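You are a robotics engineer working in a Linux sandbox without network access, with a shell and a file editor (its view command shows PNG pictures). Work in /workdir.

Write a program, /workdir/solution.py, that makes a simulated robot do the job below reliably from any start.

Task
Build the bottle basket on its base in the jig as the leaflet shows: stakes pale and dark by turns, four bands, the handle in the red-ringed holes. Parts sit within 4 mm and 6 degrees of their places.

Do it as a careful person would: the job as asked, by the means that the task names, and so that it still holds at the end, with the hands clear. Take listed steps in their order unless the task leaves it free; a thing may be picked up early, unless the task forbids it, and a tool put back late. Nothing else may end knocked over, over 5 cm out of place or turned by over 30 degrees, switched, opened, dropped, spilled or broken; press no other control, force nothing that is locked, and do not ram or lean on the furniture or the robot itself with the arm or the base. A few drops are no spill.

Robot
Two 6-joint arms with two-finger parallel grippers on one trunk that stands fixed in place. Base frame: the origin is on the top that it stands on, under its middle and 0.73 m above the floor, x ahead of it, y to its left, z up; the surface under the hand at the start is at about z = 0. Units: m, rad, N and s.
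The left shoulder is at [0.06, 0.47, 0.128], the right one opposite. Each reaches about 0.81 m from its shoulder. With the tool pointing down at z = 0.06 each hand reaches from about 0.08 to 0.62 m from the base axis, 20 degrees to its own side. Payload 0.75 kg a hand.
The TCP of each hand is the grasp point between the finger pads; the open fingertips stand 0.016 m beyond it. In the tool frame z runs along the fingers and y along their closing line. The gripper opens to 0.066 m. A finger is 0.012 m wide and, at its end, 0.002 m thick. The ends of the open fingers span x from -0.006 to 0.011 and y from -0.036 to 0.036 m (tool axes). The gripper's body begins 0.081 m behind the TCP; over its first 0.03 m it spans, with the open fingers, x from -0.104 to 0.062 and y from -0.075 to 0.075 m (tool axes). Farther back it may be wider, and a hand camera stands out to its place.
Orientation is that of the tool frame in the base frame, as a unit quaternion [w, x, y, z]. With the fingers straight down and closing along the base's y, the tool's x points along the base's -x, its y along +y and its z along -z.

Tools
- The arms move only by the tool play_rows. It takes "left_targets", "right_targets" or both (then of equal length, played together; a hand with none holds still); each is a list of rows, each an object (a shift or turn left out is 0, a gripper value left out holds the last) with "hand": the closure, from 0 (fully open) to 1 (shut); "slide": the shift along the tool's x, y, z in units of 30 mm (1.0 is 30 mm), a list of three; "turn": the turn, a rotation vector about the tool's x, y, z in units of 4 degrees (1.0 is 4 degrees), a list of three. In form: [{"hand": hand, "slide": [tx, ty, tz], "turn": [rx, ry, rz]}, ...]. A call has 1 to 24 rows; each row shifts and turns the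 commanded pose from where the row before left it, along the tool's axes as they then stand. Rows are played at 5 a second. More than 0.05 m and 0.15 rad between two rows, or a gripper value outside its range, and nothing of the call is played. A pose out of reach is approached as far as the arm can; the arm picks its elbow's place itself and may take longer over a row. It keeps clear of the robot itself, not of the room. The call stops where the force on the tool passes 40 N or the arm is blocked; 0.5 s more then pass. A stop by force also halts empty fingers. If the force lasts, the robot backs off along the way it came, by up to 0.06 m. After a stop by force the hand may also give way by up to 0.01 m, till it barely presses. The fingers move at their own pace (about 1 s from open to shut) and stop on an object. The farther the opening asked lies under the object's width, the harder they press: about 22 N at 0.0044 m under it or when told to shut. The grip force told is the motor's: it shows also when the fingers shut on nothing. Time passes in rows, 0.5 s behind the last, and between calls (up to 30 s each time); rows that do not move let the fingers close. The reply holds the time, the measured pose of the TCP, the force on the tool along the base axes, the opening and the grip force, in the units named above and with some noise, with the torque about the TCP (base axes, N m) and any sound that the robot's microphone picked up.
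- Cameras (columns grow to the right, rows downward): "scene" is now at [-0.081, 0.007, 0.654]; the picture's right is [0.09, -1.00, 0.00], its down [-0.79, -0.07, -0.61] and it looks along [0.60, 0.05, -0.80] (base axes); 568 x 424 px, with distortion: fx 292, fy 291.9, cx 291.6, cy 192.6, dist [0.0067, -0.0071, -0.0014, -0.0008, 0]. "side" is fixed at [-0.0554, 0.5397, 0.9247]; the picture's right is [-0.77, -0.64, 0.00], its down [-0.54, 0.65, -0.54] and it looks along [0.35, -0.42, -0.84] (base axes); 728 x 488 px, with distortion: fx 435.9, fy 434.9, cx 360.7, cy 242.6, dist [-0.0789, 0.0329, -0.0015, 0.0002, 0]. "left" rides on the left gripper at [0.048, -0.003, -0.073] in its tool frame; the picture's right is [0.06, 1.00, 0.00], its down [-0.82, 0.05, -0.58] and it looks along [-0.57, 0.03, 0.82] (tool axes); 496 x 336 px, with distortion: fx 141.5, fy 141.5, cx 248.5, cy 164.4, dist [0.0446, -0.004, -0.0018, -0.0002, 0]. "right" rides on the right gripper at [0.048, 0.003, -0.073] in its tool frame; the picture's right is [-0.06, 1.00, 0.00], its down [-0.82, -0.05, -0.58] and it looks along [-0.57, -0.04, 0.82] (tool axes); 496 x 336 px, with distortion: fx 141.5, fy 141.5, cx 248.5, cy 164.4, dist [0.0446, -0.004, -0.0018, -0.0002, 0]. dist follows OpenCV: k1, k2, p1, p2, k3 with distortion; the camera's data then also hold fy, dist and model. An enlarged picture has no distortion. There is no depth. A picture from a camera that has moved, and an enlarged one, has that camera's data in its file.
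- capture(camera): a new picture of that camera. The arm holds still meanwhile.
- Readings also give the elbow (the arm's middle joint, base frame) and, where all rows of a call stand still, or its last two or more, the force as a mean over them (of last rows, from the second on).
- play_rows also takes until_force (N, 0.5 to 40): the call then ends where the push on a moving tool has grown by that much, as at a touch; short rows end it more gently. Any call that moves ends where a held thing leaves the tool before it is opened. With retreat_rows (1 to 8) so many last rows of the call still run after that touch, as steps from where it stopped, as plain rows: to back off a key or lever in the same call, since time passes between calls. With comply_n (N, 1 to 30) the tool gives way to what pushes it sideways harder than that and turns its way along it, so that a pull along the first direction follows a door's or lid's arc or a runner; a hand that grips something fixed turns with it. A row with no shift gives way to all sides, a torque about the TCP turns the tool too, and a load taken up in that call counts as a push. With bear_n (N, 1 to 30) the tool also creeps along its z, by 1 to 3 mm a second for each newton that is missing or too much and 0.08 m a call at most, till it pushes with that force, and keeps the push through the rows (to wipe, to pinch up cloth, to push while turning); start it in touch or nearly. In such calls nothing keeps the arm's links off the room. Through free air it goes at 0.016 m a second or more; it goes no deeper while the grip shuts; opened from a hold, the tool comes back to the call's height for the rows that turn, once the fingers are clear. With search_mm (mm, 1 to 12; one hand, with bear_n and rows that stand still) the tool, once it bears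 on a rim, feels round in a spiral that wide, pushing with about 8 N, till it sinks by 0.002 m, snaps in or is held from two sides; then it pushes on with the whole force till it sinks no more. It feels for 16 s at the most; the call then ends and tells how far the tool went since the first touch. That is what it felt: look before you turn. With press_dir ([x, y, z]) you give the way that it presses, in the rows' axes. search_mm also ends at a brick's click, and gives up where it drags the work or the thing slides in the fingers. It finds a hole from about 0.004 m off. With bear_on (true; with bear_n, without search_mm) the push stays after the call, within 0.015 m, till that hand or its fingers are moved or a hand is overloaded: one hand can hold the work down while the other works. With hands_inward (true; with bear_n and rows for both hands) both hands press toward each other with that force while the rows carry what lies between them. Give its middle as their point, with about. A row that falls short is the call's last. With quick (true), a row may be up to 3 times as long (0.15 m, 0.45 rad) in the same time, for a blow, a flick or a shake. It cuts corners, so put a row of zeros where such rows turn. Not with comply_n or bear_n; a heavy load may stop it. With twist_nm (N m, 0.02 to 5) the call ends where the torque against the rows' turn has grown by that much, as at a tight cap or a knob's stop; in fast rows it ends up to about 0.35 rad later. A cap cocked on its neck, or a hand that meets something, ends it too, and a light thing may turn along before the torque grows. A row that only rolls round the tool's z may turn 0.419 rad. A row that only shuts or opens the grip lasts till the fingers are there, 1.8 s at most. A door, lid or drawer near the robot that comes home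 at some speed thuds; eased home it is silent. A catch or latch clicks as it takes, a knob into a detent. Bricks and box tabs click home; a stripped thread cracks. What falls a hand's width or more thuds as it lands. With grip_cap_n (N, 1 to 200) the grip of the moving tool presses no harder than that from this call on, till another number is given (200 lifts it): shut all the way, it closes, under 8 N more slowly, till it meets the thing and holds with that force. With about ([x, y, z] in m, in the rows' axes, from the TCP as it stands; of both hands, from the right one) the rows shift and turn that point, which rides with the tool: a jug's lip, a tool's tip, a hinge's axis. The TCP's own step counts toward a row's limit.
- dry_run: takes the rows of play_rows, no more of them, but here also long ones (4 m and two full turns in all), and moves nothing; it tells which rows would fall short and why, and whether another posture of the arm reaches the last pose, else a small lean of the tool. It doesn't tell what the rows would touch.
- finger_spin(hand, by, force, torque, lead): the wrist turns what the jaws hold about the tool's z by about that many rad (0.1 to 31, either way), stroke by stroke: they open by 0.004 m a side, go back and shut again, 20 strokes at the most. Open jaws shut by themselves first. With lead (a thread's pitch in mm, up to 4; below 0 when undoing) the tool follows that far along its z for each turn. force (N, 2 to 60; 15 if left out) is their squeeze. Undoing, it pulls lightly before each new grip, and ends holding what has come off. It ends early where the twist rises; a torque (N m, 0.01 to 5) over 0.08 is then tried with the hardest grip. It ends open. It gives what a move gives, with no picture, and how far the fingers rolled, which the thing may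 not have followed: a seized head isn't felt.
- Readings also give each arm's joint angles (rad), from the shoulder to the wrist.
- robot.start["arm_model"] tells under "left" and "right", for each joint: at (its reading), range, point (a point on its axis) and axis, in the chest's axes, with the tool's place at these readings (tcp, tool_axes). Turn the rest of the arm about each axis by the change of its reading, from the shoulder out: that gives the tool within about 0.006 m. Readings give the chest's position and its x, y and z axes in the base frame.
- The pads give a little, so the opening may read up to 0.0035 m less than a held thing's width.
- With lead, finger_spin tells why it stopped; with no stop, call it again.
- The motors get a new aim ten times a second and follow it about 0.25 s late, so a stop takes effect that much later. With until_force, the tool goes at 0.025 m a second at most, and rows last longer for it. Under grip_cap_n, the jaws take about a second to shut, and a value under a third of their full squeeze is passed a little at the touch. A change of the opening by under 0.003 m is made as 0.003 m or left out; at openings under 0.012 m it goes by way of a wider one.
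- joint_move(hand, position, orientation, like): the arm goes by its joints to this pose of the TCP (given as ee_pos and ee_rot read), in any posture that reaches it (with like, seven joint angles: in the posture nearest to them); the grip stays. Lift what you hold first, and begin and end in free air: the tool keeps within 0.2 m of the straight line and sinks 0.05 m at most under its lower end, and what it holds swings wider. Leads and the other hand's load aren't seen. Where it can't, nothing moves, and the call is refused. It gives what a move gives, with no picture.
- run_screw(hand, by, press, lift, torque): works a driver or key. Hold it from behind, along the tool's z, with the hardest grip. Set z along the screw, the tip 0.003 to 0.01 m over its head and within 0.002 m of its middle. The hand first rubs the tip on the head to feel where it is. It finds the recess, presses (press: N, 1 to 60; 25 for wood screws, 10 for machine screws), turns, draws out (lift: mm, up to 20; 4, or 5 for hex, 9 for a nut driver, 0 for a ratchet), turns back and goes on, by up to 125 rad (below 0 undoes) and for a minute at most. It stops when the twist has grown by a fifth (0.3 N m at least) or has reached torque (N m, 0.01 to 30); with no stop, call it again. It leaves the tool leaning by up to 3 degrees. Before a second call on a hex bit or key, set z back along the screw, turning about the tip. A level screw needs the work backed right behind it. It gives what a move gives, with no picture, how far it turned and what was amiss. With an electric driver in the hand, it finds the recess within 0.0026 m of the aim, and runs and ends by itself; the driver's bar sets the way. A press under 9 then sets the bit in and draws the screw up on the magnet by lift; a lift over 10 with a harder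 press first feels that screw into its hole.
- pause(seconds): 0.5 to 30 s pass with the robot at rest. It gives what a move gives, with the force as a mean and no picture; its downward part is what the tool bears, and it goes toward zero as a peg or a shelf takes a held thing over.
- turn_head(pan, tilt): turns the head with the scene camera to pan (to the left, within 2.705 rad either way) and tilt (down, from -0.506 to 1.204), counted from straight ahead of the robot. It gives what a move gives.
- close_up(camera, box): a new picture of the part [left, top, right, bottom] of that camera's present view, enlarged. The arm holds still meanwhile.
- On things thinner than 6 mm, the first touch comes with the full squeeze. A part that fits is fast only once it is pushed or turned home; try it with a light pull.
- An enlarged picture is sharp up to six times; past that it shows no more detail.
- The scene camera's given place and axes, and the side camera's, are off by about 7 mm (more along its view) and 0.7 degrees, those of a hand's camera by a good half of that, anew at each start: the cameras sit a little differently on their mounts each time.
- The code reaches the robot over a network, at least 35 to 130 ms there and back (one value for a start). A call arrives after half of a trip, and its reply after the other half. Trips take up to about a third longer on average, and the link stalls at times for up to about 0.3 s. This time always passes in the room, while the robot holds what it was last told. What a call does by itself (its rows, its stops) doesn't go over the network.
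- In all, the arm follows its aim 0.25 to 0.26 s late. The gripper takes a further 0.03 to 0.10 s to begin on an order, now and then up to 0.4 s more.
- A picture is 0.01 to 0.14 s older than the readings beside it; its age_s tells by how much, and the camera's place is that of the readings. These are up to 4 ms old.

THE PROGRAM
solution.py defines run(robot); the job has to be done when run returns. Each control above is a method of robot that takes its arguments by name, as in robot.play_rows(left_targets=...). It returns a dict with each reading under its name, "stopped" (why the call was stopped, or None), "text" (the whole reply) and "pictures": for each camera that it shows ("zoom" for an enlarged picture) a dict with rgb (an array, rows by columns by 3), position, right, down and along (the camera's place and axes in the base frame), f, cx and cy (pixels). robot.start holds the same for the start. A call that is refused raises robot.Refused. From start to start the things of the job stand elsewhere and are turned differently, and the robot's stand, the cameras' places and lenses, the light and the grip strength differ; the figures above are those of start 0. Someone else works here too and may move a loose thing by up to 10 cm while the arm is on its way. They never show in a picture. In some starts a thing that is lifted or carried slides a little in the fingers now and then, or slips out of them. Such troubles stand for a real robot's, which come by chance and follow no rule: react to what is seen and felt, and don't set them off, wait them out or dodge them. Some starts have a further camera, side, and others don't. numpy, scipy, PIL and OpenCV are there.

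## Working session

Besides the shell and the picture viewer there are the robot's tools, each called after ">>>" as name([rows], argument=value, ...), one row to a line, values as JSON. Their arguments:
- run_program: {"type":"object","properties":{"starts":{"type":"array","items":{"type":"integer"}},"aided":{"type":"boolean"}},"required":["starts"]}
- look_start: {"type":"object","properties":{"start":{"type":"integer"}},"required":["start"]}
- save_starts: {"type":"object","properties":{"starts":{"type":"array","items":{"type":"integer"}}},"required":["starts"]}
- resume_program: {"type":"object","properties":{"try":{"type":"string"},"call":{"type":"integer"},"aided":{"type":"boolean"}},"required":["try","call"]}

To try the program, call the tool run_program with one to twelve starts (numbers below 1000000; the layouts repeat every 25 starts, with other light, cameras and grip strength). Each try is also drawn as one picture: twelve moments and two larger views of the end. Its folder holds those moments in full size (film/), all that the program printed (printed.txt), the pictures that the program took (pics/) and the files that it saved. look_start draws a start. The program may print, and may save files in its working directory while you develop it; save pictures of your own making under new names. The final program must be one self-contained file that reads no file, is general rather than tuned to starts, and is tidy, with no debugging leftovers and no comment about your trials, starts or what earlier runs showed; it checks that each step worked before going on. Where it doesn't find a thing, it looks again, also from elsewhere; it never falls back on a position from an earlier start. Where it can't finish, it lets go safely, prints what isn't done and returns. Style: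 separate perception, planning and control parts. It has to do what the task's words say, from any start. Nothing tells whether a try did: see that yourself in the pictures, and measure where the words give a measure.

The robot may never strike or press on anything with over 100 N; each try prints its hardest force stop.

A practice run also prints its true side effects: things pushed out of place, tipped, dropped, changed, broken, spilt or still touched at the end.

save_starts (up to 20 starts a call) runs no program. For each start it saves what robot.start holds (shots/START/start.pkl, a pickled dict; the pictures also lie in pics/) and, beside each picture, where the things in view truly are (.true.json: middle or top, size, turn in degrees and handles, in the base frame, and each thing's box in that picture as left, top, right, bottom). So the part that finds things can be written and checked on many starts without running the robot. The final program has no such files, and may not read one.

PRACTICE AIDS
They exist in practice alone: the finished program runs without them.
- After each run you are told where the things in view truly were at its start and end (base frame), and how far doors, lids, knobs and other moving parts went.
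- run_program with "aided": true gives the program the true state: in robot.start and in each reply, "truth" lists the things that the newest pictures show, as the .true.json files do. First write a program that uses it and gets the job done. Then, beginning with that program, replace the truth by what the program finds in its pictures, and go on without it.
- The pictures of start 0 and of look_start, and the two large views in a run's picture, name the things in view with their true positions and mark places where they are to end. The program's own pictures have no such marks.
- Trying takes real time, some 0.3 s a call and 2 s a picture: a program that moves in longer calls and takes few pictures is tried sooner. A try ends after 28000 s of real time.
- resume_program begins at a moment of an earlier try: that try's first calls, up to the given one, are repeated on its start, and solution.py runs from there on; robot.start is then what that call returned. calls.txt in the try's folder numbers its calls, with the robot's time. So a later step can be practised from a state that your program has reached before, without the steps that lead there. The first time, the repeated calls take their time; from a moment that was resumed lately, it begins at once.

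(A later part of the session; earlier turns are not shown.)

View /workdir/v/m0.png

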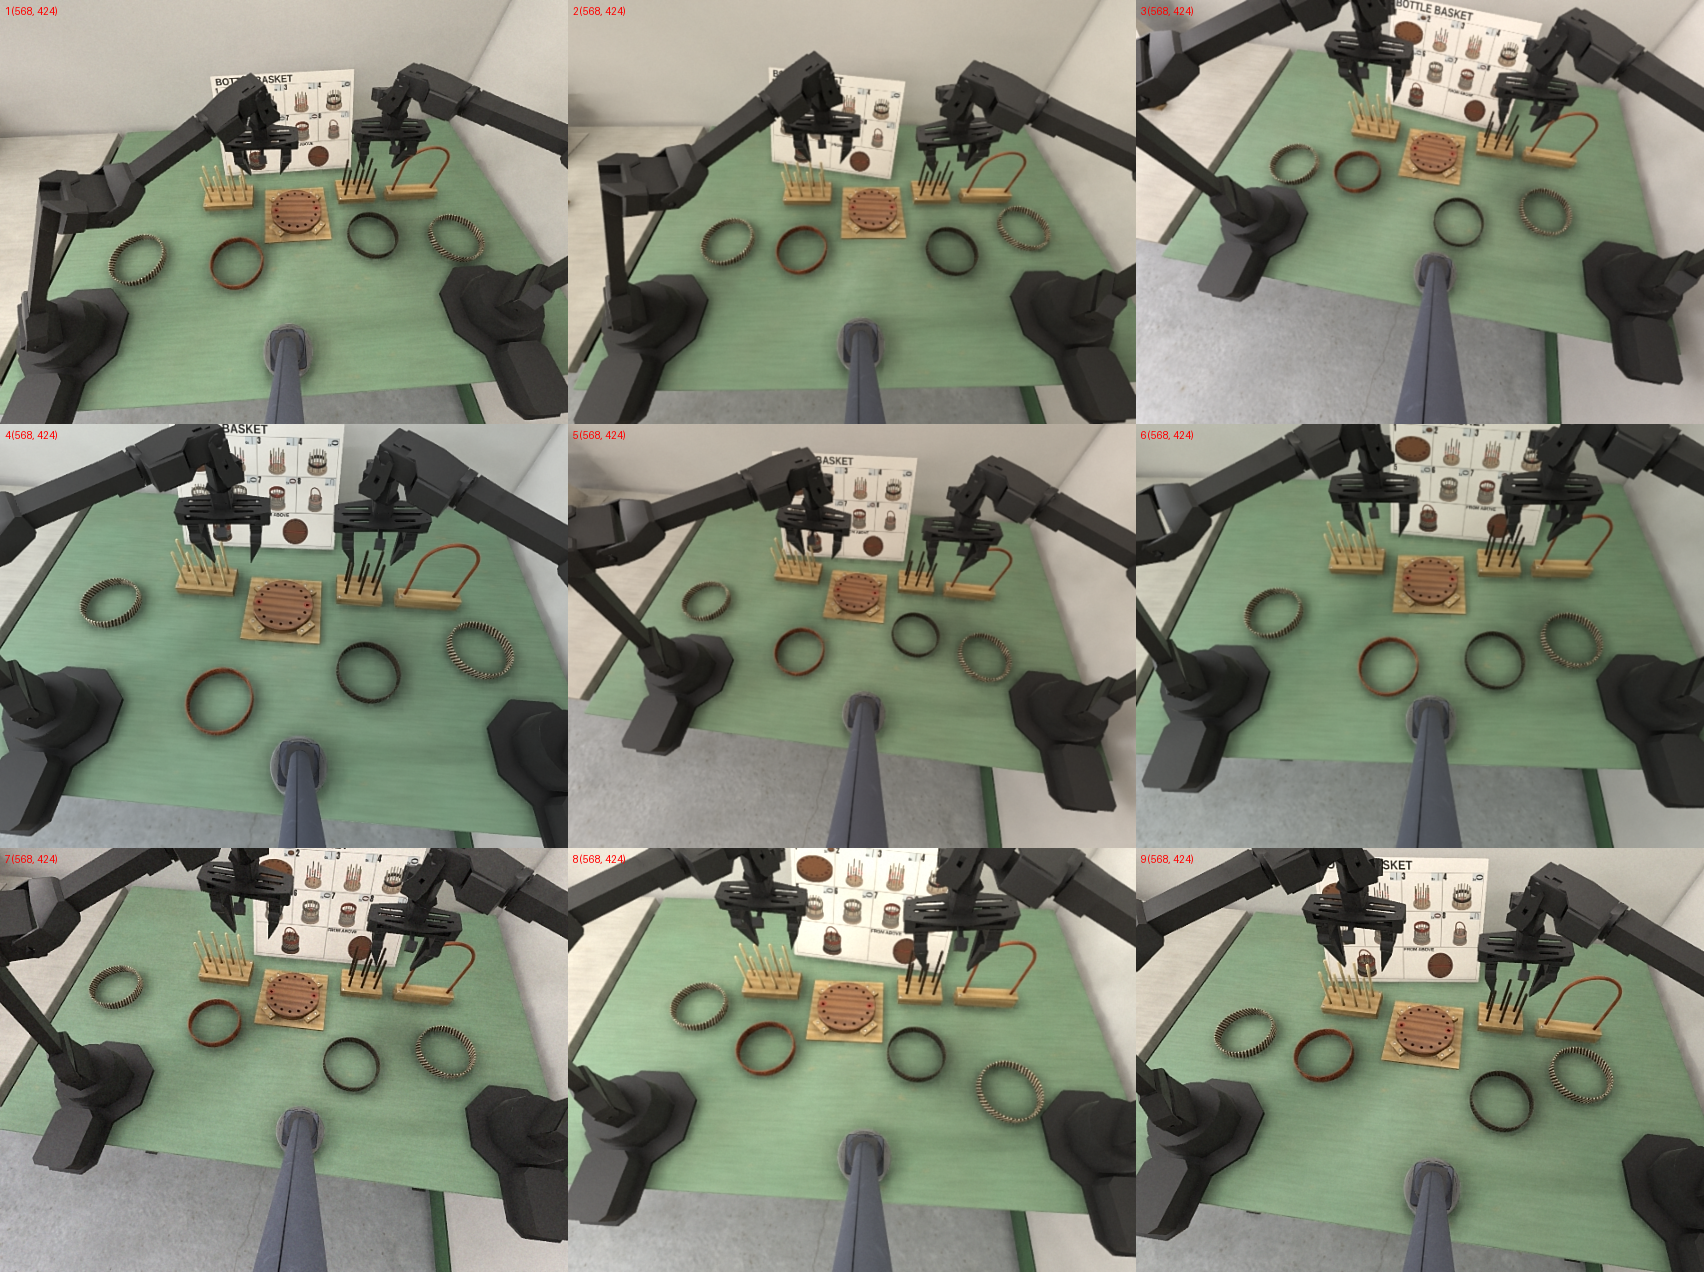

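View /workdir/v/m1.png

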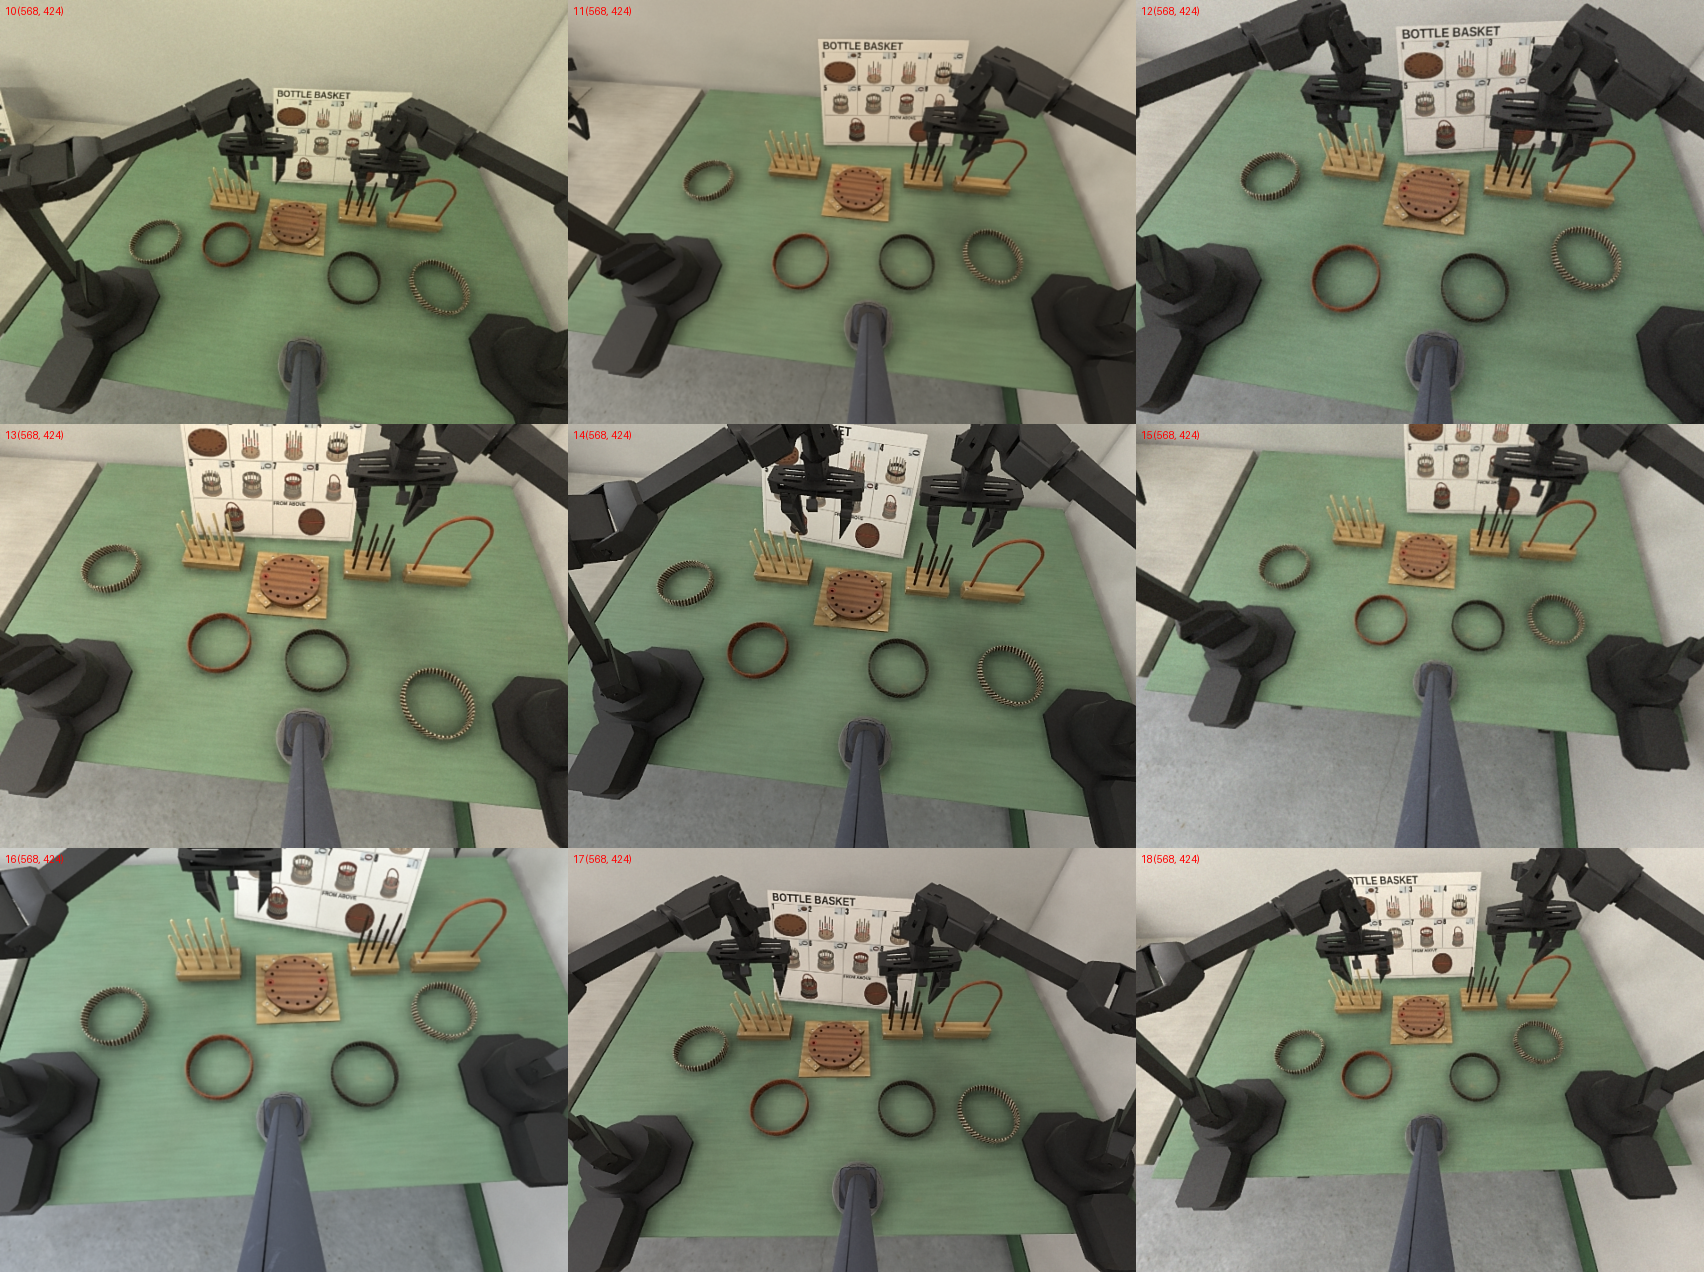

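```bash
cd /workdir; python3 -c "
import json,pickle,glob,numpy as np
for s in range(20):
    th={}
    for c in ['scene','side','left','right']:
        d=json.load(open(f'shots/{s}/pics/000_{c}.true.json'))
        for t in d['things']: th[(t['name'],tuple(t['centre']))]=t
    names=[k[0] for k in th]
    p=np.array([k[1] for k in th if k[0]=='pale stake']); d=np.array([k[1] for k in th if k[0]=='dark stake'])
    st=pickle.load(open(f'shots/{s}/start.pkl','rb'))
    print(s,len(p),p.mean(0).round(3),len(d),d.mean(0).round(3),[(k[0][:9],k[1][:2]) for k in th if 'stake' not in k[0]], st['left_ee_pos'],st['right_ee_pos'], round(st['pictures']['scene']['f']), round(st['pictures']['left']['f']), st['pictures']['side']['position'], st['chest position'])
"
cat > solution.py <<'E'
import numpy as np, cv2, time
from scipy.spatial.transform import Rotation as R
def save(n,p): cv2.imwrite(n+'.png',p['rgb'][:,:,::-1])
def run(robot):
    r=robot.joint_move(hand='left',position=[0.30,0.40,0.28],orientation=[0,0,1,0])
    print(r['text'])
    r=robot.joint_move(hand='right',position=[0.25,-0.30,0.28],orientation=[0,0,1,0])
    print(r['text'])
    r=robot.capture(camera='scene'); print(r['text']); print(r.keys()); print(r.get('truth'))
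    for i,b in enumerate([[180,35,345,160],[180,35,265,100],[260,35,345,100],[180,85,265,160],[260,85,345,160],[240,170,330,250]]):
        r=robot.close_up(camera='scene',box=b); print(r['text']); print({k:(v if k!='rgb' else v.shape) for k,v in r['pictures']['zoom'].items()})
        save('z%d'%i,r['pictures']['zoom'])
E
```

```text
0 8 [0.42  0.26  0.069] 6 [ 0.42  -0.125  0.069] [('black wov', (0.164, -0.105)), ('striped w', (0.273, 0.474))] [0.3174, 0.1553, 0.2608] [0.3255, -0.1342, 0.2183] 292 142 [-0.0554  0.5397  0.9247] [0.0001, 0.0, 0.128]
1 8 [0.42  0.16  0.069] 6 [ 0.42  -0.225  0.069] [('black wov', (0.267, -0.244)), ('striped w', (0.234, 0.38))] [0.3494, 0.0429, 0.2161] [0.3456, -0.2345, 0.2193] 265 142 [-0.1991  0.686   1.193 ] [0.0001, -0.0002, 0.128]
2 8 [0.42  0.16  0.069] 6 [ 0.42  -0.225  0.069] [('black wov', (0.221, -0.248)), ('striped w', (0.255, 0.362))] [0.3437, 0.0793, 0.2495] [0.2972, -0.191, 0.2554] 257 142 [-0.0915  1.4128  1.0515] [-0.0, -0.0001, 0.128]
3 8 [0.42  0.26  0.069] 6 [ 0.42  -0.125  0.069] [('black wov', (0.147, -0.041)), ('striped w', (0.242, 0.463))] [0.3038, 0.1822, 0.2717] [0.3265, -0.1327, 0.2179] 243 142 [0.4836 0.6113 0.9495] [-0.0, 0.0, 0.1281]
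4 8 [0.42  0.26  0.069] 6 [ 0.42  -0.125  0.069] [('black wov', (0.2, -0.137)), ('striped w', (0.334, 0.48))] [0.3229, 0.1423, 0.2176] [0.3338, -0.1095, 0.2176] 316 142 [-0.0846  0.6728  0.8711] [0.0, -0.0002, 0.128]
5 8 [0.42  0.26  0.069] 6 [ 0.42  -0.125  0.069] [('black wov', (0.234, -0.124)), ('striped w', (0.274, 0.515))] [0.3204, 0.1484, 0.2185] [0.3177, -0.1515, 0.2183] 244 142 [-0.2326  0.854   1.1462] [0.0, 0.0001, 0.1279]
6 8 [0.42  0.21  0.069] 6 [ 0.42  -0.175  0.069] [('black wov', (0.141, -0.142)), ('striped w', (0.251, 0.396))] [0.3357, 0.108, 0.2173] [0.3036, -0.1807, 0.2483] 289 142 [0.6761 0.6034 0.7942] [-0.0, 0.0, 0.1282]
7 8 [0.42  0.26  0.069] 6 [ 0.42  -0.125  0.069] [('black wov', (0.176, -0.105)), ('striped w', (0.327, 0.553))] [0.3249, 0.1405, 0.2667] [0.3181, -0.1513, 0.2184] 278 142 [-0.4174  0.9892  0.9351] [-0.0002, 0.0, 0.128]
8 8 [0.42  0.26  0.069] 6 [ 0.42  -0.125  0.069] [('black wov', (0.234, -0.11)), ('striped w', (0.343, 0.432))] [0.3675, 0.1981, 0.2183] [0.265, -0.1141, 0.2744] 302 142 [-0.0414  0.5769  0.8971] [0.0001, -0.0001, 0.128]
9 8 [0.42  0.26  0.069] 6 [ 0.42  -0.125  0.069] [('black wov', (0.195, -0.128)), ('striped w', (0.29, 0.492))] [0.313, 0.1652, 0.2667] [0.3332, -0.1116, 0.2176] 312 142 [-0.0641  0.6973  0.8213] [0.0001, 0.0001, 0.128]
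10 8 [0.42  0.26  0.069] 6 [ 0.42  -0.125  0.069] [('black wov', (0.211, -0.111)), ('striped w', (0.246, 0.444))] [0.325, 0.1391, 0.239] [0.3265, -0.132, 0.2178] 262 142 [0.2881 0.8577 0.7437] [0.0, -0.0, 0.128]
11 8 [0.42  0.26  0.069] 6 [ 0.42  -0.125  0.069] [('black wov', (0.157, -0.08)), ('striped w', (0.341, 0.499))] [0.3158, 0.7265, 0.2072] [0.3223, -0.1421, 0.2186] 268 142 [-0.5487  1.4026  1.1465] [0.0, 0.0001, 0.128]
12 8 [0.42  0.26  0.069] 6 [ 0.42  -0.125  0.069] [('black wov', (0.148, -0.061)), ('striped w', (0.354, 0.453))] [0.3093, 0.172, 0.2393] [0.2656, -0.1116, 0.2725] 324 142 [-0.3733  0.5222  0.68  ] [0.0, -0.0001, 0.1279]
13 8 [0.42  0.26  0.069] 6 [ 0.42  -0.125  0.069] [('black wov', (0.16, -0.016)), ('striped w', (0.355, 0.505))] [0.3111, 0.7316, 0.2089] [0.3341, -0.1111, 0.2503] 310 142 [-0.1389 -0.2985  0.9782] [0.0, -0.0001, 0.128]
14 8 [0.42  0.26  0.069] 6 [ 0.42  -0.125  0.069] [('black wov', (0.172, -0.059)), ('striped w', (0.347, 0.506))] [0.3341, 0.1144, 0.2532] [0.3296, -0.1242, 0.259] 297 142 [-0.3512 -0.4003  0.6853] [0.0002, 0.0, 0.128]
15 8 [0.42  0.26  0.069] 6 [ 0.42  -0.125  0.069] [('black wov', (0.158, -0.097)), ('striped w', (0.288, 0.449))] [0.317, 0.7258, 0.2086] [0.3218, -0.1443, 0.245] 266 142 [0.603  0.9227 0.8082] [0.0001, 0.0, 0.128]
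16 8 [0.37  0.16  0.069] 6 [ 0.37  -0.225  0.069] [('black wov', (0.088, -0.166)), ('striped w', (0.242, 0.356))] [0.3457, 0.0667, 0.2167] [0.3963, -0.3454, 0.2727] 321 142 [-0.3693 -0.3747  0.7824] [-0.0, -0.0, 0.128]
17 8 [0.42  0.26  0.069] 6 [ 0.42  -0.125  0.069] [('black wov', (0.176, -0.115)), ('striped w', (0.349, 0.423))] [0.3665, 0.2, 0.2186] [0.3338, -0.1101, 0.218] 288 142 [0.6385 1.0761 0.8579] [0.0001, -0.0, 0.1281]
18 8 [0.42  0.21  0.069] 6 [ 0.42  -0.175  0.069] [('black wov', (0.154, -0.133)), ('striped w', (0.242, 0.359))] [0.3263, 0.1347, 0.2179] [0.294, -0.1966, 0.292] 248 142 [0.5422 0.6392 0.7936] [-0.0001, -0.0002, 0.1278]
19 8 [0.42  0.21  0.069] 6 [ 0.42  -0.175  0.069] [('black wov', (0.118, -0.158)), ('striped w', (0.353, 0.418))] [0.3366, 0.108, 0.2631] [0.3496, -0.2282, 0.2191] 278 142 [-0.7247  1.468   1.5084] [0.0, 0.0001, 0.1281]
```

>>> run_program(starts=[0], aided=true)

```text
start 0: the program ran to its end; ended at 4 s after 9 calls; force stops 0; side effects: none; picture: runs/002_start0/film.png
truly, at the start (base frame, m): pale stake middle [0.4, 0.311, 0.069], turned -90.0 degrees; pale stake middle [0.44, 0.311, 0.069], turned -90.0 degrees; pale stake middle [0.4, 0.277, 0.069], turned -90.0 degrees; pale stake middle [0.44, 0.277, 0.069], turned -90.0 degrees; pale stake middle [0.4, 0.243, 0.069], turned -90.0 degrees; pale stake middle [0.441, 0.242, 0.069], turned -90.0 degrees; pale stake middle [0.399, 0.208, 0.069], turned -90.0 degrees; pale stake middle [0.44, 0.209, 0.069], turned -90.0 degrees; dark stake middle [0.4, -0.091, 0.069], turned -90.0 degrees; dark stake middle [0.44, -0.091, 0.069], turned -90.0 degrees; dark stake middle [0.4, -0.125, 0.069], turned -90.0 degrees; dark stake middle [0.44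, -0.125, 0.069], turned -90.0 degrees; dark stake middle [0.4, -0.159, 0.069], turned -90.0 degrees; dark stake middle [0.44, -0.159, 0.069], turned -90.0 degrees; black woven band middle [0.164, -0.105, 0.012], turned -83.0 degrees; striped woven band middle [0.273, 0.474, 0.012], turned 179.0 degrees
truly, at the end (base frame, m): pale stake middle [0.4, 0.311, 0.069], turned -90.0 degrees; pale stake middle [0.44, 0.311, 0.069], turned -90.0 degrees; pale stake middle [0.4, 0.277, 0.069], turned -90.0 degrees; pale stake middle [0.44, 0.277, 0.069], turned -90.0 degrees; pale stake middle [0.4, 0.243, 0.069], turned -90.0 degrees; pale stake middle [0.441, 0.242, 0.069], turned -90.0 degrees; pale stake middle [0.399, 0.208, 0.069], turned -90.0 degrees; pale stake middle [0.44, 0.209, 0.069], turned -90.0 degrees; dark stake middle [0.4, -0.091, 0.069], turned -90.0 degrees; dark stake middle [0.44, -0.091, 0.069], turned -90.0 degrees; dark stake middle [0.4, -0.125, 0.069], turned -90.0 degrees; dark stake middle [0.44, -0.125, 0.069], turned -90.0 degrees; dark stake middle [0.4, -0.159, 0.069], turned -90.0 degrees; dark stake middle [0.44, -0.159, 0.069], turned -90.0 degrees; black woven band middle [0.164, -0.105, 0.012], turned -83.0 degrees; striped woven band middle [0.273, 0.474, 0.012], turned 179.0 degrees
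 'centre': [0.44, -0.125, 0.069], 'size': [0.007, 0.007, 0.126], 'yaw': -90.0, 'tilt': 0, 'foot_top_z': [0.006, 0.132]}, {'name': 'dark stake', 'centre': [0.4, -0.159, 0.069], 'size': [0.007, 0.007, 0.126], 'yaw': -90.0, 'tilt': 0, 'foot_top_z': [0.006, 0.132]}, {'name': 'dark stake', 'centre': [0.44, -0.159, 0.069], 'size': [0.007, 0.007, 0.126], 'yaw': -90.0, 'tilt': 0, 'foot_top_z': [0.006, 0.132]}, {'name': 'black woven band', 'centre': [0.164, -0.105, 0.012], 'size': [0.132, 0.132, 0.024], 'yaw': -83.0, 'tilt': 0, 'foot_top_z': [0.0, 0.024]}, {'name': 'striped woven band', 'centre': [0.273, 0.474, 0.012], 'size': [0.132, 0.132, 0.024], 'yaw': 179.0, 'tilt': 0, 'foot_top_z': [0.0, 0.024]}]
3.38 times; it has an f, cx and cy of its own
{'position': array([-0.081,  0.007,  0.654]), 'right': array([ 0.089, -0.996,  0.   ]), 'down': array([-0.7926, -0.0708, -0.6057]), 'along': array([ 0.6033,  0.0539, -0.7957]), 'f': 986.3, 'cx': 381.8, 'cy': 530.7, 'age_s': 0.03, 'rgb': (421, 568, 3)}
6.50 times; it has an f, cx and cy of its own
{'position': array([-0.081,  0.007,  0.654]), 'right': array([ 0.089, -0.996,  0.   ]), 'down': array([-0.7926, -0.0708, -0.6057]), 'along': array([ 0.6033,  0.0539, -0.7957]), 'f': 1898.1, 'cx': 731.4, 'cy': 1020.8, 'age_s': 0.03, 'rgb': (421, 568, 3)}
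6.51 times; it has an f, cx and cy of its own
{'position': array([-0.081,  0.007,  0.654]), 'right': array([ 0.089, -0.996,  0.   ]), 'down': array([-0.7926, -0.0708, -0.6057]), 'along': array([ 0.6033,  0.0539, -0.7957]), 'f': 1900.7, 'cx': 212.8, 'cy': 1022.8, 'age_s': 0.02, 'rgb': (421, 568, 3)}
5.62 times; it has an f, cx and cy of its own
{'position': array([-0.081,  0.007,  0.654]), 'right': array([ 0.089, -0.996,  0.   ]), 'down': array([-0.7926, -0.0708, -0.6057]), 'along': array([ 0.6033,  0.0539, -0.7957]), 'f': 1640.8, 'cx': 671.0, 'cy': 603.4, 'age_s': 0.02, 'rgb': (421, 568, 3)}
5.63 times; it has an f, cx and cy of its own
{'position': array([-0.081,  0.007,  0.654]), 'right': array([ 0.089, -0.996,  0.   ]), 'down': array([-0.7926, -0.0708, -0.6057]), 'along': array([ 0.6033,  0.0539, -0.7957]), 'f': 1644.7, 'cx': 222.4, 'cy': 604.8, 'age_s': 0.034, 'rgb': (421, 568, 3)}
5.26 times; it has an f, cx and cy of its own
{'position': array([-0.081,  0.007,  0.654]), 'right': array([ 0.089, -0.996,  0.   ]), 'down': array([-0.7926, -0.0708, -0.6057]), 'along': array([ 0.6033,  0.0539, -0.7957]), 'f': 1535.0, 'cx': 318.6, 'cy': 118.9, 'age_s': 0.034, 'rgb': (421, 568, 3)}
```

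```bash
cd /workdir; ls -R runs/002_start0 | head -50; head -c 3000 runs/002_start0/printed.txt; cat runs/002_start0/calls.txt; python3 -c "
from PIL import Image
W=Image.new('RGB',(568*3,421*2))
for k,(i,p) in enumerate([(1,(0,0)),(2,(568,0)),(3,(0,421)),(4,(568,421)),(0,(1136,0)),(5,(1136,421))]):
    import glob
    W.paste(Image.open(glob.glob(f'runs/002_start0/**/z{i}.png',recursive=True)[0]),p)
W.save('v/a.png')"
```

```text
runs/002_start0:
calls.txt
film
film.png
pics
printed.txt
solution.py
z0.png
z1.png
z2.png
z3.png
z4.png
z5.png

runs/002_start0/film:
00_0s.png
01_0s.png
02_0s.png
03_3s.png
04_3s.png
05_3s.png
06_3s.png
07_3s.png
08_3s.png
09_4s.png
10_4s.png
11_4s.png

runs/002_start0/pics:
000_left.json
000_left.png
000_right.json
000_right.png
000_scene.json
000_scene.png
000_side.json
000_side.png
003_scene.json
003_scene.png
004_zoom.json
004_zoom.png
005_zoom.json
005_zoom.png
006_zoom.json
006_zoom.png
007_zoom.json
007_zoom.png
008_zoom.json
008_zoom.png
009_zoom.json
clock: 1.5
left_ee_pos: [0.302, 0.3982, 0.276]
left_ee_rot: [-0.008, -0.001, 1.0, 0.003]
left_contact_force: [4.0, -2.5, 3.4]
left_moment: [0.01, 0.09, 0.07]
left_opening: 0.066
left_gripper_force: 0.1
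left_joint angles: [0.29, -0.33, 0.0, 1.751, 0.0, 1.738, 0.29]
left_elbow: [0.0209, 0.4818, 0.431]
right_ee_pos: [0.3256, -0.134, 0.2183]
right_ee_rot: [-0.005, -0.004, 1.0, -0.008]
right_contact_force: [0.7, 1.5, 0.6]
right_moment: [0.0, 0.07, 0.02]
right_opening: 0.066
right_gripper_force: 0.1
right_joint angles: [0.902, 0.251, 0.0, 1.272, 0.0, 1.637, 0.895]
right_elbow: [0.142, -0.3661, 0.4041]
chest position: [0.0001, 0.0, 0.128]
chest axes: [[1.0, 0.0001, 0.0], [-0.0001, 1.0, 0.0], [0.0, 0.0, 1.0]]
head pan, tilt: [0.089, 0.92]
clock: 2.9
left_ee_pos: [0.3013, 0.3986, 0.2763]
left_ee_rot: [-0.008, -0.001, 1.0, 0.003]
left_contact_force: [3.7, -2.2, 2.4]
left_moment: [-0.01, 0.07, 0.06]
left_opening: 0.066
left_gripper_force: 0.0
left_joint angles: [0.288, -0.332, 0.0, 1.752, 0.0, 1.738, 0.288]
left_elbow: [0.02, 0.482, 0.431]
right_ee_pos: [0.2517, -0.2975, 0.2759]
right_ee_rot: [-0.005, 0.0, 1.0, -0.005]
right_contact_force: [2.2, 3.4, 2.6]
right_moment: [0.02, -0.09, -0.1]
right_opening: 0.066
right_gripper_force: 0.1
right_joint angles: [0.733, -0.314, 0.0, 1.738, 0.0, 1.731, 0.733]
right_elbow: [0.0329, -0.494, 0.4321]
chest position: [0.0001, 0.0, 0.128]
chest axes: [[1.0, -0.0001, 0.0], [0.0001, 1.0, 0.0], [0.0, 0.0, 1.0]]
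head pan, tilt: [0.089, 0.92]
taken
dict_keys(['stopped', 'text', 'taken', 'truth', 'pictures'])
[{'name': 'pale stake', 'centre': [0.4, 0.311, 0.069], 'size': [0.007, 0.007, 0.126], 'yaw': -90.0, 'tilt': 0, 'foot_top_z': [0.006, 0.132]}, {'name': 'pale stake', 'centre': [0.44, 0.311, 0.069], 'size': [0.007, 0.007, 0.126], 'yaw': -90.0, 'tilt': 0, 'foot_top_z': [0.006, 0.132]}, {'name': 'pale stake', 'centre': [0.4, 0.277, 0.069], 'size': [0.007, 0.007, 0.126], 'yaw': -90.0, 'tilt': 0, 'foot_top_z': [0.006, 0.132]}, {'name': 'pale stake', 'centre': [0.44, 0.277, 0.069], 'size': [0.007, 0.007, 0.126], 'yaw': -90.0, 'tilt': 0, 'foot_top_z': [0.006, 0.132]}, {'name': 'pale stake', 'centre': [0.4, 0.243, 0.069], 'size': [0.007, 0.007, 0.126], 'yaw': -90.0, 'tilt': 0, 'foot_top_z': [0.006, 0.132]}, {'name': 'pale stake', 'centre': [0.441, 0.242, 0.069], 'size': [0.007, 0.007, 0.126], 'yaw': -90.0, 'tilt': 1, 'foot_top_z': [0.006, 0.132]}, {'name': 'pale stake', 'centre': [0.399, 0.208, 0.069], 'size': [0.007, 0.007, 0.126], 'yaw': -90.0, 'tilt': 1, 'foot_top_z': [0.006, 0.132]}, {'name': 'pale stake', 'centre': [0.44, 0.209, 0.069], 'size': [0.007, 0.007, 0.126], 'yaw': -90.0, 'tilt': 0, 'foot_top_z': [0.006, 0.132]}, {'name': 'dark stake', 'centre': [0.4, -0.091, 0.069], 'size': [0.007, 0.007, 0.126], 'yaw': -90.0, 'tilt': 0, 'foot_top_z': [0.006, 0.132]}, {'name': 'dark stake', 'centre': [0.44, -0.091, 0.069], 'size': [0.007, 0.007, 0.126], 'yaw': -90.0, 'tilt': 0, 'foot_top_z': [0.006, 0.132]}, {'name': 'dark stake', 'ce1 1.5 s joint_move
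2 2.9 s joint_move
3 3.0 s capture
4 3.0 s close_up
5 3.1 s close_up
6 3.2 s close_up
7 3.3 s close_up
8 3.4 s close_up
9 3.5 s close_up
```

View /workdir/v/a.png

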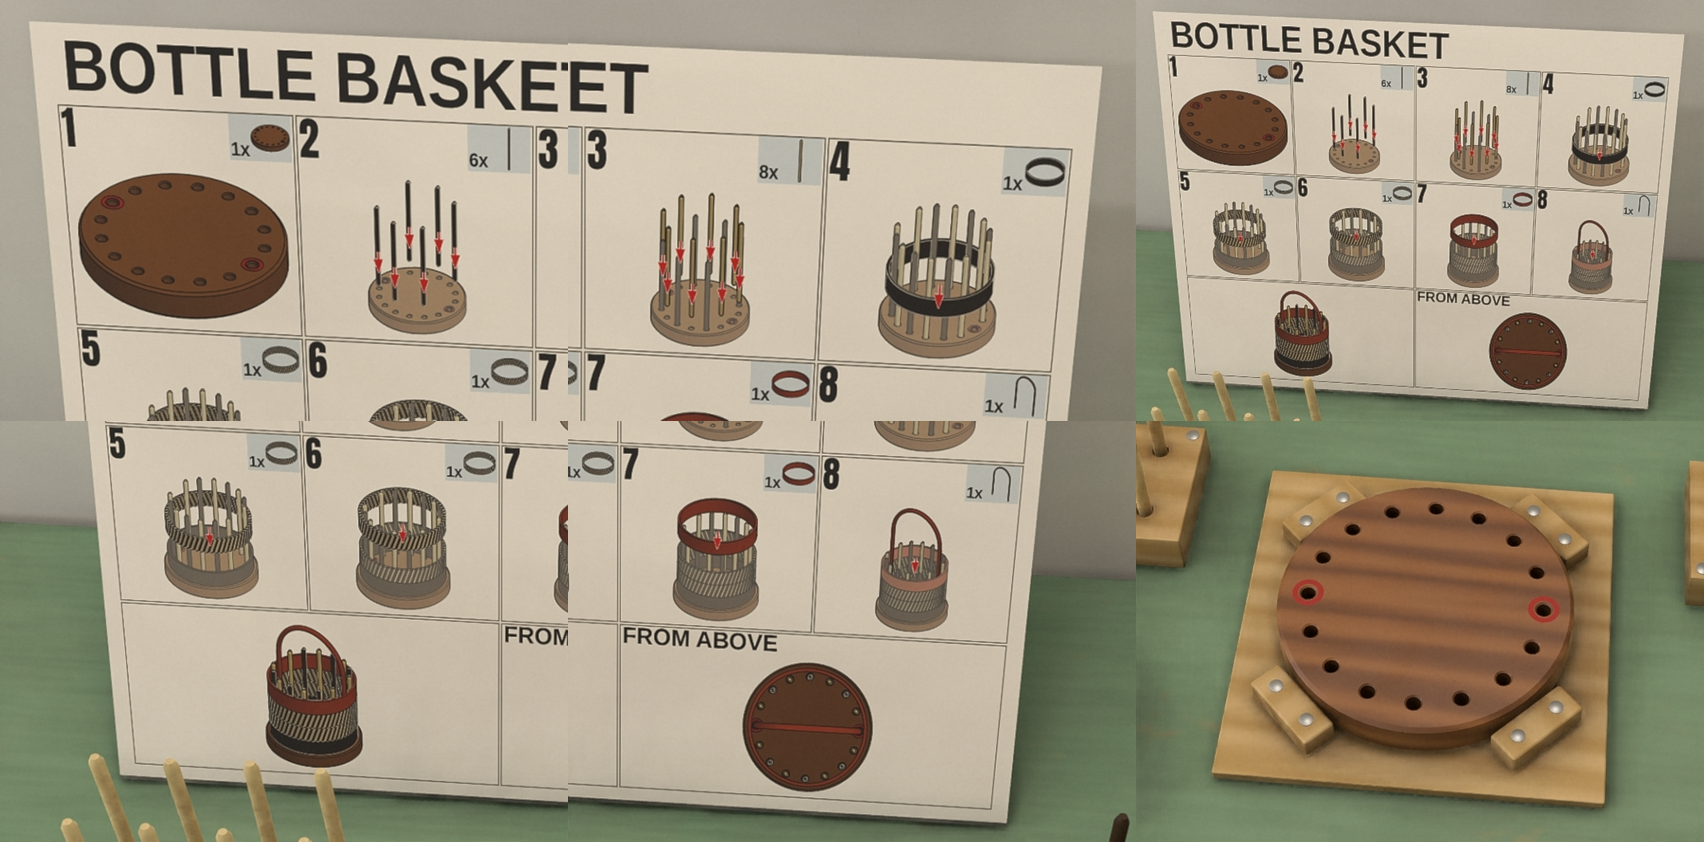

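```bash
cd /workdir; cat > xlib.py <<'E'
import numpy as np, cv2, time, pickle
from scipy.spatial.transform import Rotation as R
np.set_printoptions(precision=4, suppress=True, linewidth=160)
def q2R(q): return R.from_quat([q[1],q[2],q[3],q[0]])
def R2q(r):
    q=r.as_quat(); return [float(q[3]),float(q[0]),float(q[1]),float(q[2])]
DOWN=q2R([0,0,1,0])
def down(yaw): return R.from_euler('z',yaw,degrees=True)*DOWN
LOG=[]
class X:
    def __init__(s,robot):
        s.r=robot; s.last=robot.start; s.cmd={}
        for h in ('left','right'): s.cmd[h]=(np.array(s.last[h+'_ee_pos']),q2R(s.last[h+'_ee_rot']))
    def pos(s,h): return np.array(s.last[h+'_ee_pos'])
    def rot(s,h): return q2R(s.last[h+'_ee_rot'])
    def note(s,tag,r,h=None):
        if 'left_ee_pos' in r: s.last=r
        LOG.append((tag,{k:v for k,v in r.items() if k!='pictures'},{k:(v[0].copy(),v[1].as_quat()) for k,v in s.cmd.items()},{k:{a:b for a,b in v.items() if a!='rgb'} for k,v in r.get('pictures',{}).items()}))
        if h: print(tag,'t',r['clock'],'pos',s.pos(h),'err mm',((s.pos(h)-s.cmd[h][0])*1000).round(1),'deg',np.degrees((s.rot(h)*s.cmd[h][1].inv()).as_rotvec()).round(1),'F',r[h+'_contact_force'],'op',r[h+'_opening'],r[h+'_gripper_force'],r['stopped'] or '', list(r.get('pictures',{})) or '')
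    def jm(s,h,p,rot,**k):
        r=s.r.joint_move(hand=h,position=[float(v) for v in p],orientation=R2q(rot),**k); s.cmd[h]=(np.array(p,float),rot); s.note('jm',r,h); return r
    def move(s,h,p=None,rot=None,d=None,step=0.03,hand=None,hold=0,tag='mv',n=None,**k):
        p0,r0=s.cmd[h]
        p=p0+np.array(d) if d is not None else (p0 if p is None else np.array(p,float)); rot=r0 if rot is None else rot
        rv=(r0.inv()*rot).as_rotvec()
        n=n or int(max(1,np.ceil(np.linalg.norm(p-p0)/step),np.ceil(np.linalg.norm(rv)/0.14)))
        rows=[]
        for i in range(n):
            ri=r0*R.from_rotvec(rv*i/n)
            row={'slide':[float(v) for v in ri.inv().apply((p-p0)/n)/0.03],'turn':[float(v) for v in np.degrees(rv/n)/4]}
            if hand is not None: row['hand']=hand
            rows.append(row)
        rows+=[{'slide':[0,0,0]}]*hold
        for i in range(0,len(rows),24): r=s.r.play_rows(**{h+'_targets':rows[i:i+24]},**k)
        s.cmd[h]=(p,rot); s.note(tag,r,h); return r
    def grip(s,h,v,**k):
        r=s.r.play_rows(**{h+'_targets':[{'hand':v}]},**k); s.note('grip',r,h); return r
    def cap(s,c,name):
        r=s.r.capture(camera=c); s.note(name,r); p=r['pictures'][c]; cv2.imwrite(name+'.png',p['rgb'][:,:,::-1]); return p
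    def zoom(s,c,box,name):
        r=s.r.close_up(camera=c,box=[float(b) for b in box]); s.note(name,r); p=r['pictures']['zoom']; cv2.imwrite(name+'.png',p['rgb'][:,:,::-1]); return p
    def done(s): pickle.dump(LOG,open('log.pkl','wb'))
def proj(p,X):
    d=np.atleast_2d(X)-p['position']; c=np.stack([d@p['right'],d@p['down'],d@p['along']],1)
    return c[:,:2]/c[:,2:]*p['f']+[p['cx'],p['cy']]
def boxat(p,X,w,h=None):
    u=proj(p,X)[0]; h=h or w*p['rgb'].shape[0]/p['rgb'].shape[1]
    return [u[0]-w/2,u[1]-h/2,u[0]+w/2,u[1]+h/2]
E
cat > e1.py <<'E'
def run(robot):
    x=X(robot); S=robot.start['pictures']
    x.jm('left',[0.20,0.35,0.28],down(0)); x.jm('right',[0.20,-0.30,0.28],down(0))
    for nm,P in dict(base=[0.36,0.05,0.02],dark=[0.42,-0.125,0.07],pale=[0.42,0.26,0.07],handle=[0.41,-0.30,0.1],black=[0.164,-0.105,0.01]).items():
        x.zoom('scene',boxat(S['scene'],P,94 if nm!='handle' else 110),'sc_'+nm)
        x.zoom('side',boxat(S['side'],P,120),'si_'+nm)
    h='right'
    x.move(h,d=[0,0,0]); x.move(h,d=[0,0,0])
    x.move(h,p=[0.36,0.0,0.17]); print(x.last['text'])
    x.move(h,d=[0,0,0],hold=3)
    x.cap(h,'r_base'); x.zoom(h,[165,30,330,142],'r_base_z')
    for ax in range(3):
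        for sg in (1,-1):
            for i in range(6):
                d=np.zeros(3); d[ax]=sg*0.0015; x.move(h,d=d,tag='s%d%+d'%(ax,sg))
    for g in (0.3,0.6,0.85,1.0):
        x.grip(h,g); x.zoom(h,[185,100,310,185],'r_g%d'%(g*100))
    x.grip(h,0.6)
    x.zoom('scene',boxat(S['scene'],x.pos(h)+[0,0,0.04],120),'sc_hand')
    x.move(h,rot=down(90)); x.zoom('scene',boxat(S['scene'],x.pos(h)+[0,0,0.04],120),'sc_hand90')
    x.cap(h,'r_base90')
    x.done()
E
cat xlib.py e1.py > solution.py
```

```text
(no output)
```

>>> run_program(starts=[0], aided=true)

```text
start 0: the program ran to its end; ended at 49 s after 67 calls; force stops 0; side effects: none; picture: runs/003_start0/film.png
truly, at the start (base frame, m): pale stake middle [0.4, 0.311, 0.069], turned -90.0 degrees; pale stake middle [0.44, 0.311, 0.069], turned -90.0 degrees; pale stake middle [0.4, 0.277, 0.069], turned -90.0 degrees; pale stake middle [0.44, 0.277, 0.069], turned -90.0 degrees; pale stake middle [0.4, 0.243, 0.069], turned -90.0 degrees; pale stake middle [0.441, 0.242, 0.069], turned -90.0 degrees; pale stake middle [0.399, 0.208, 0.069], turned -90.0 degrees; pale stake middle [0.44, 0.209, 0.069], turned -90.0 degrees; dark stake middle [0.4, -0.091, 0.069], turned -90.0 degrees; dark stake middle [0.44, -0.091, 0.069], turned -90.0 degrees; dark stake middle [0.4, -0.125, 0.069], turned -90.0 degrees; dark stake middle [0.44, -0.125, 0.069], turned -90.0 degrees; dark stake middle [0.4, -0.159, 0.069], turned -90.0 degrees; dark stake middle [0.44, -0.159, 0.069], turned -90.0 degrees; black woven band middle [0.164, -0.105, 0.012], turned -83.0 degrees; striped woven band middle [0.273, 0.474, 0.012], turned 179.0 degrees
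truly, at the end (base frame, m): pale stake middle [0.4, 0.311, 0.069], turned -90.0 degrees; pale stake middle [0.44, 0.311, 0.069], turned -90.0 degrees; pale stake middle [0.4, 0.277, 0.069], turned -90.0 degrees; pale stake middle [0.44, 0.277, 0.069], turned -90.0 degrees; pale stake middle [0.4, 0.243, 0.069], turned -90.0 degrees; pale stake middle [0.441, 0.242, 0.069], turned -90.0 degrees; pale stake middle [0.399, 0.208, 0.069], turned -90.0 degrees; pale stake middle [0.44, 0.209, 0.069], turned -90.0 degrees; dark stake middle [0.4, -0.091, 0.069], turned -90.0 degrees; dark stake middle [0.44, -0.091, 0.069], turned -90.0 degrees; dark stake middle [0.4, -0.125, 0.069], turned -90.0 degrees; dark stake middle [0.44, -0.125, 0.069], turned -90.0 degrees; dark stake middle [0.4, -0.159, 0.069], turned -90.0 degrees; dark stake middle [0.44, -0.159, 0.069], turned -90.0 degrees; black woven band middle [0.164, -0.105, 0.012], turned -83.0 degrees; striped woven band middle [0.273, 0.474, 0.012], turned 179.0 degrees
0.0  
s1-1 t 29.2 pos [ 0.3536 -0.0061  0.146 ] err mm [ -6.4  -7.6 -24. ] deg [-2.2  1.3 -0.1] F [7.2, 13.1, 2.1] op 0.066 0.0  
s1-1 t 30.0 pos [ 0.3535 -0.0064  0.146 ] err mm [ -6.5  -6.4 -24. ] deg [-2.2  1.3 -0.1] F [7.8, 13.8, 3.0] op 0.066 0.0  
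s2+1 t 30.8 pos [ 0.3528 -0.0076  0.1462] err mm [ -7.2  -7.6 -25.3] deg [-2.5  1.5 -0.1] F [0.4, 2.4, -2.3] op 0.066 0.1  
s2+1 t 31.6 pos [ 0.3524 -0.0082  0.148 ] err mm [ -7.6  -8.2 -25. ] deg [-2.6  1.5 -0.1] F [-0.3, -0.4, -3.6] op 0.066 0.1  
s2+1 t 32.4 pos [ 0.3523 -0.0079  0.1514] err mm [ -7.7  -7.9 -23.1] deg [-2.3  1.4 -0.1] F [-2.1, -3.0, -3.0] op 0.066 0.1  
s2+1 t 33.2 pos [ 0.3526 -0.008   0.1573] err mm [ -7.4  -8.  -18.7] deg [-1.9  1.1 -0.1] F [-4.4, -6.6, -3.5] op 0.066 0.1  
s2+1 t 34.0 pos [ 0.3522 -0.0084  0.1591] err mm [ -7.8  -8.4 -18.4] deg [-1.9  1.1 -0.1] F [-4.1, -4.8, -3.0] op 0.066 0.0  
s2+1 t 34.7 pos [ 0.3525 -0.0083  0.1648] err mm [ -7.5  -8.3 -14.2] deg [-1.5  0.9 -0.1] F [-6.6, -9.1, -3.2] op 0.066 0.0  
s2-1 t 35.5 pos [ 0.3526 -0.0083  0.165 ] err mm [ -7.4  -8.3 -12.5] deg [-1.5  0.9 -0.1] F [-6.0, -9.4, -3.0] op 0.066 0.0  
s2-1 t 36.3 pos [ 0.3532 -0.0074  0.1602] err mm [ -6.8  -7.4 -15.8] deg [-1.5  0.9 -0.1] F [4.0, 7.6, 3.0] op 0.066 0.0  
s2-1 t 37.1 pos [ 0.3538 -0.0067  0.1593] err mm [ -6.2  -6.7 -15.2] deg [-1.5  0.8 -0.1] F [4.3, 6.8, 2.6] op 0.066 0.0  
s2-1 t 38.1 pos [ 0.3534 -0.0075  0.1515] err mm [ -6.6  -7.5 -21.5] deg [-2.1  1.3 -0.1] F [1.7, 4.6, -0.5] op 0.066 0.1  
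s2-1 t 38.9 pos [ 0.3534 -0.0075  0.1485] err mm [ -6.6  -7.5 -23. ] deg [-2.2  1.4 -0.1] F [7.7, 12.9, 2.4] op 0.066 0.1  
s2-1 t 39.6 pos [ 0.3538 -0.0069  0.147 ] err mm [ -6.2  -6.9 -23. ] deg [-2.2  1.4 -0.1] F [8.7, 12.8, 2.3] op 0.066 0.0  
grip t 40.8 pos [ 0.3537 -0.007   0.1469] err mm [ -6.3  -7.  -23.1] deg [-2.1  1.3 -0.1] F [8.5, 12.7, 2.2] op 0.046 0.2  
grip t 41.9 pos [ 0.3537 -0.0071  0.1469] err mm [ -6.3  -7.1 -23.1] deg [-1.9  1.3 -0.1] F [8.5, 12.1, 2.4] op 0.026 0.1  
grip t 43.0 pos [ 0.3525 -0.0089  0.1558] err mm [ -7.5  -8.9 -14.2] deg [-1.9  1.3 -0.1] F [-5.6, -8.9, -3.9] op 0.01 0.1  
grip t 44.1 pos [ 0.3526 -0.0088  0.1558] err mm [ -7.4  -8.8 -14.2] deg [-1.9  1.1 -0.1] F [-2.8, -3.2, -1.7] op 0.0 17.4  
grip t 45.3 pos [ 0.3527 -0.0088  0.1559] err mm [ -7.3  -8.8 -14.1] deg [-1.9  1.1 -0.1] F [-2.9, -4.5, -2.5] op 0.026 0.1  
mv t 48.6 pos [ 0.353  -0.0093  0.1503] err mm [ -7.   -9.3 -19.7] deg [-2.2  1.4 -0.5] F [-0.6, -0.6, -0.4] op 0.026 0.0
```

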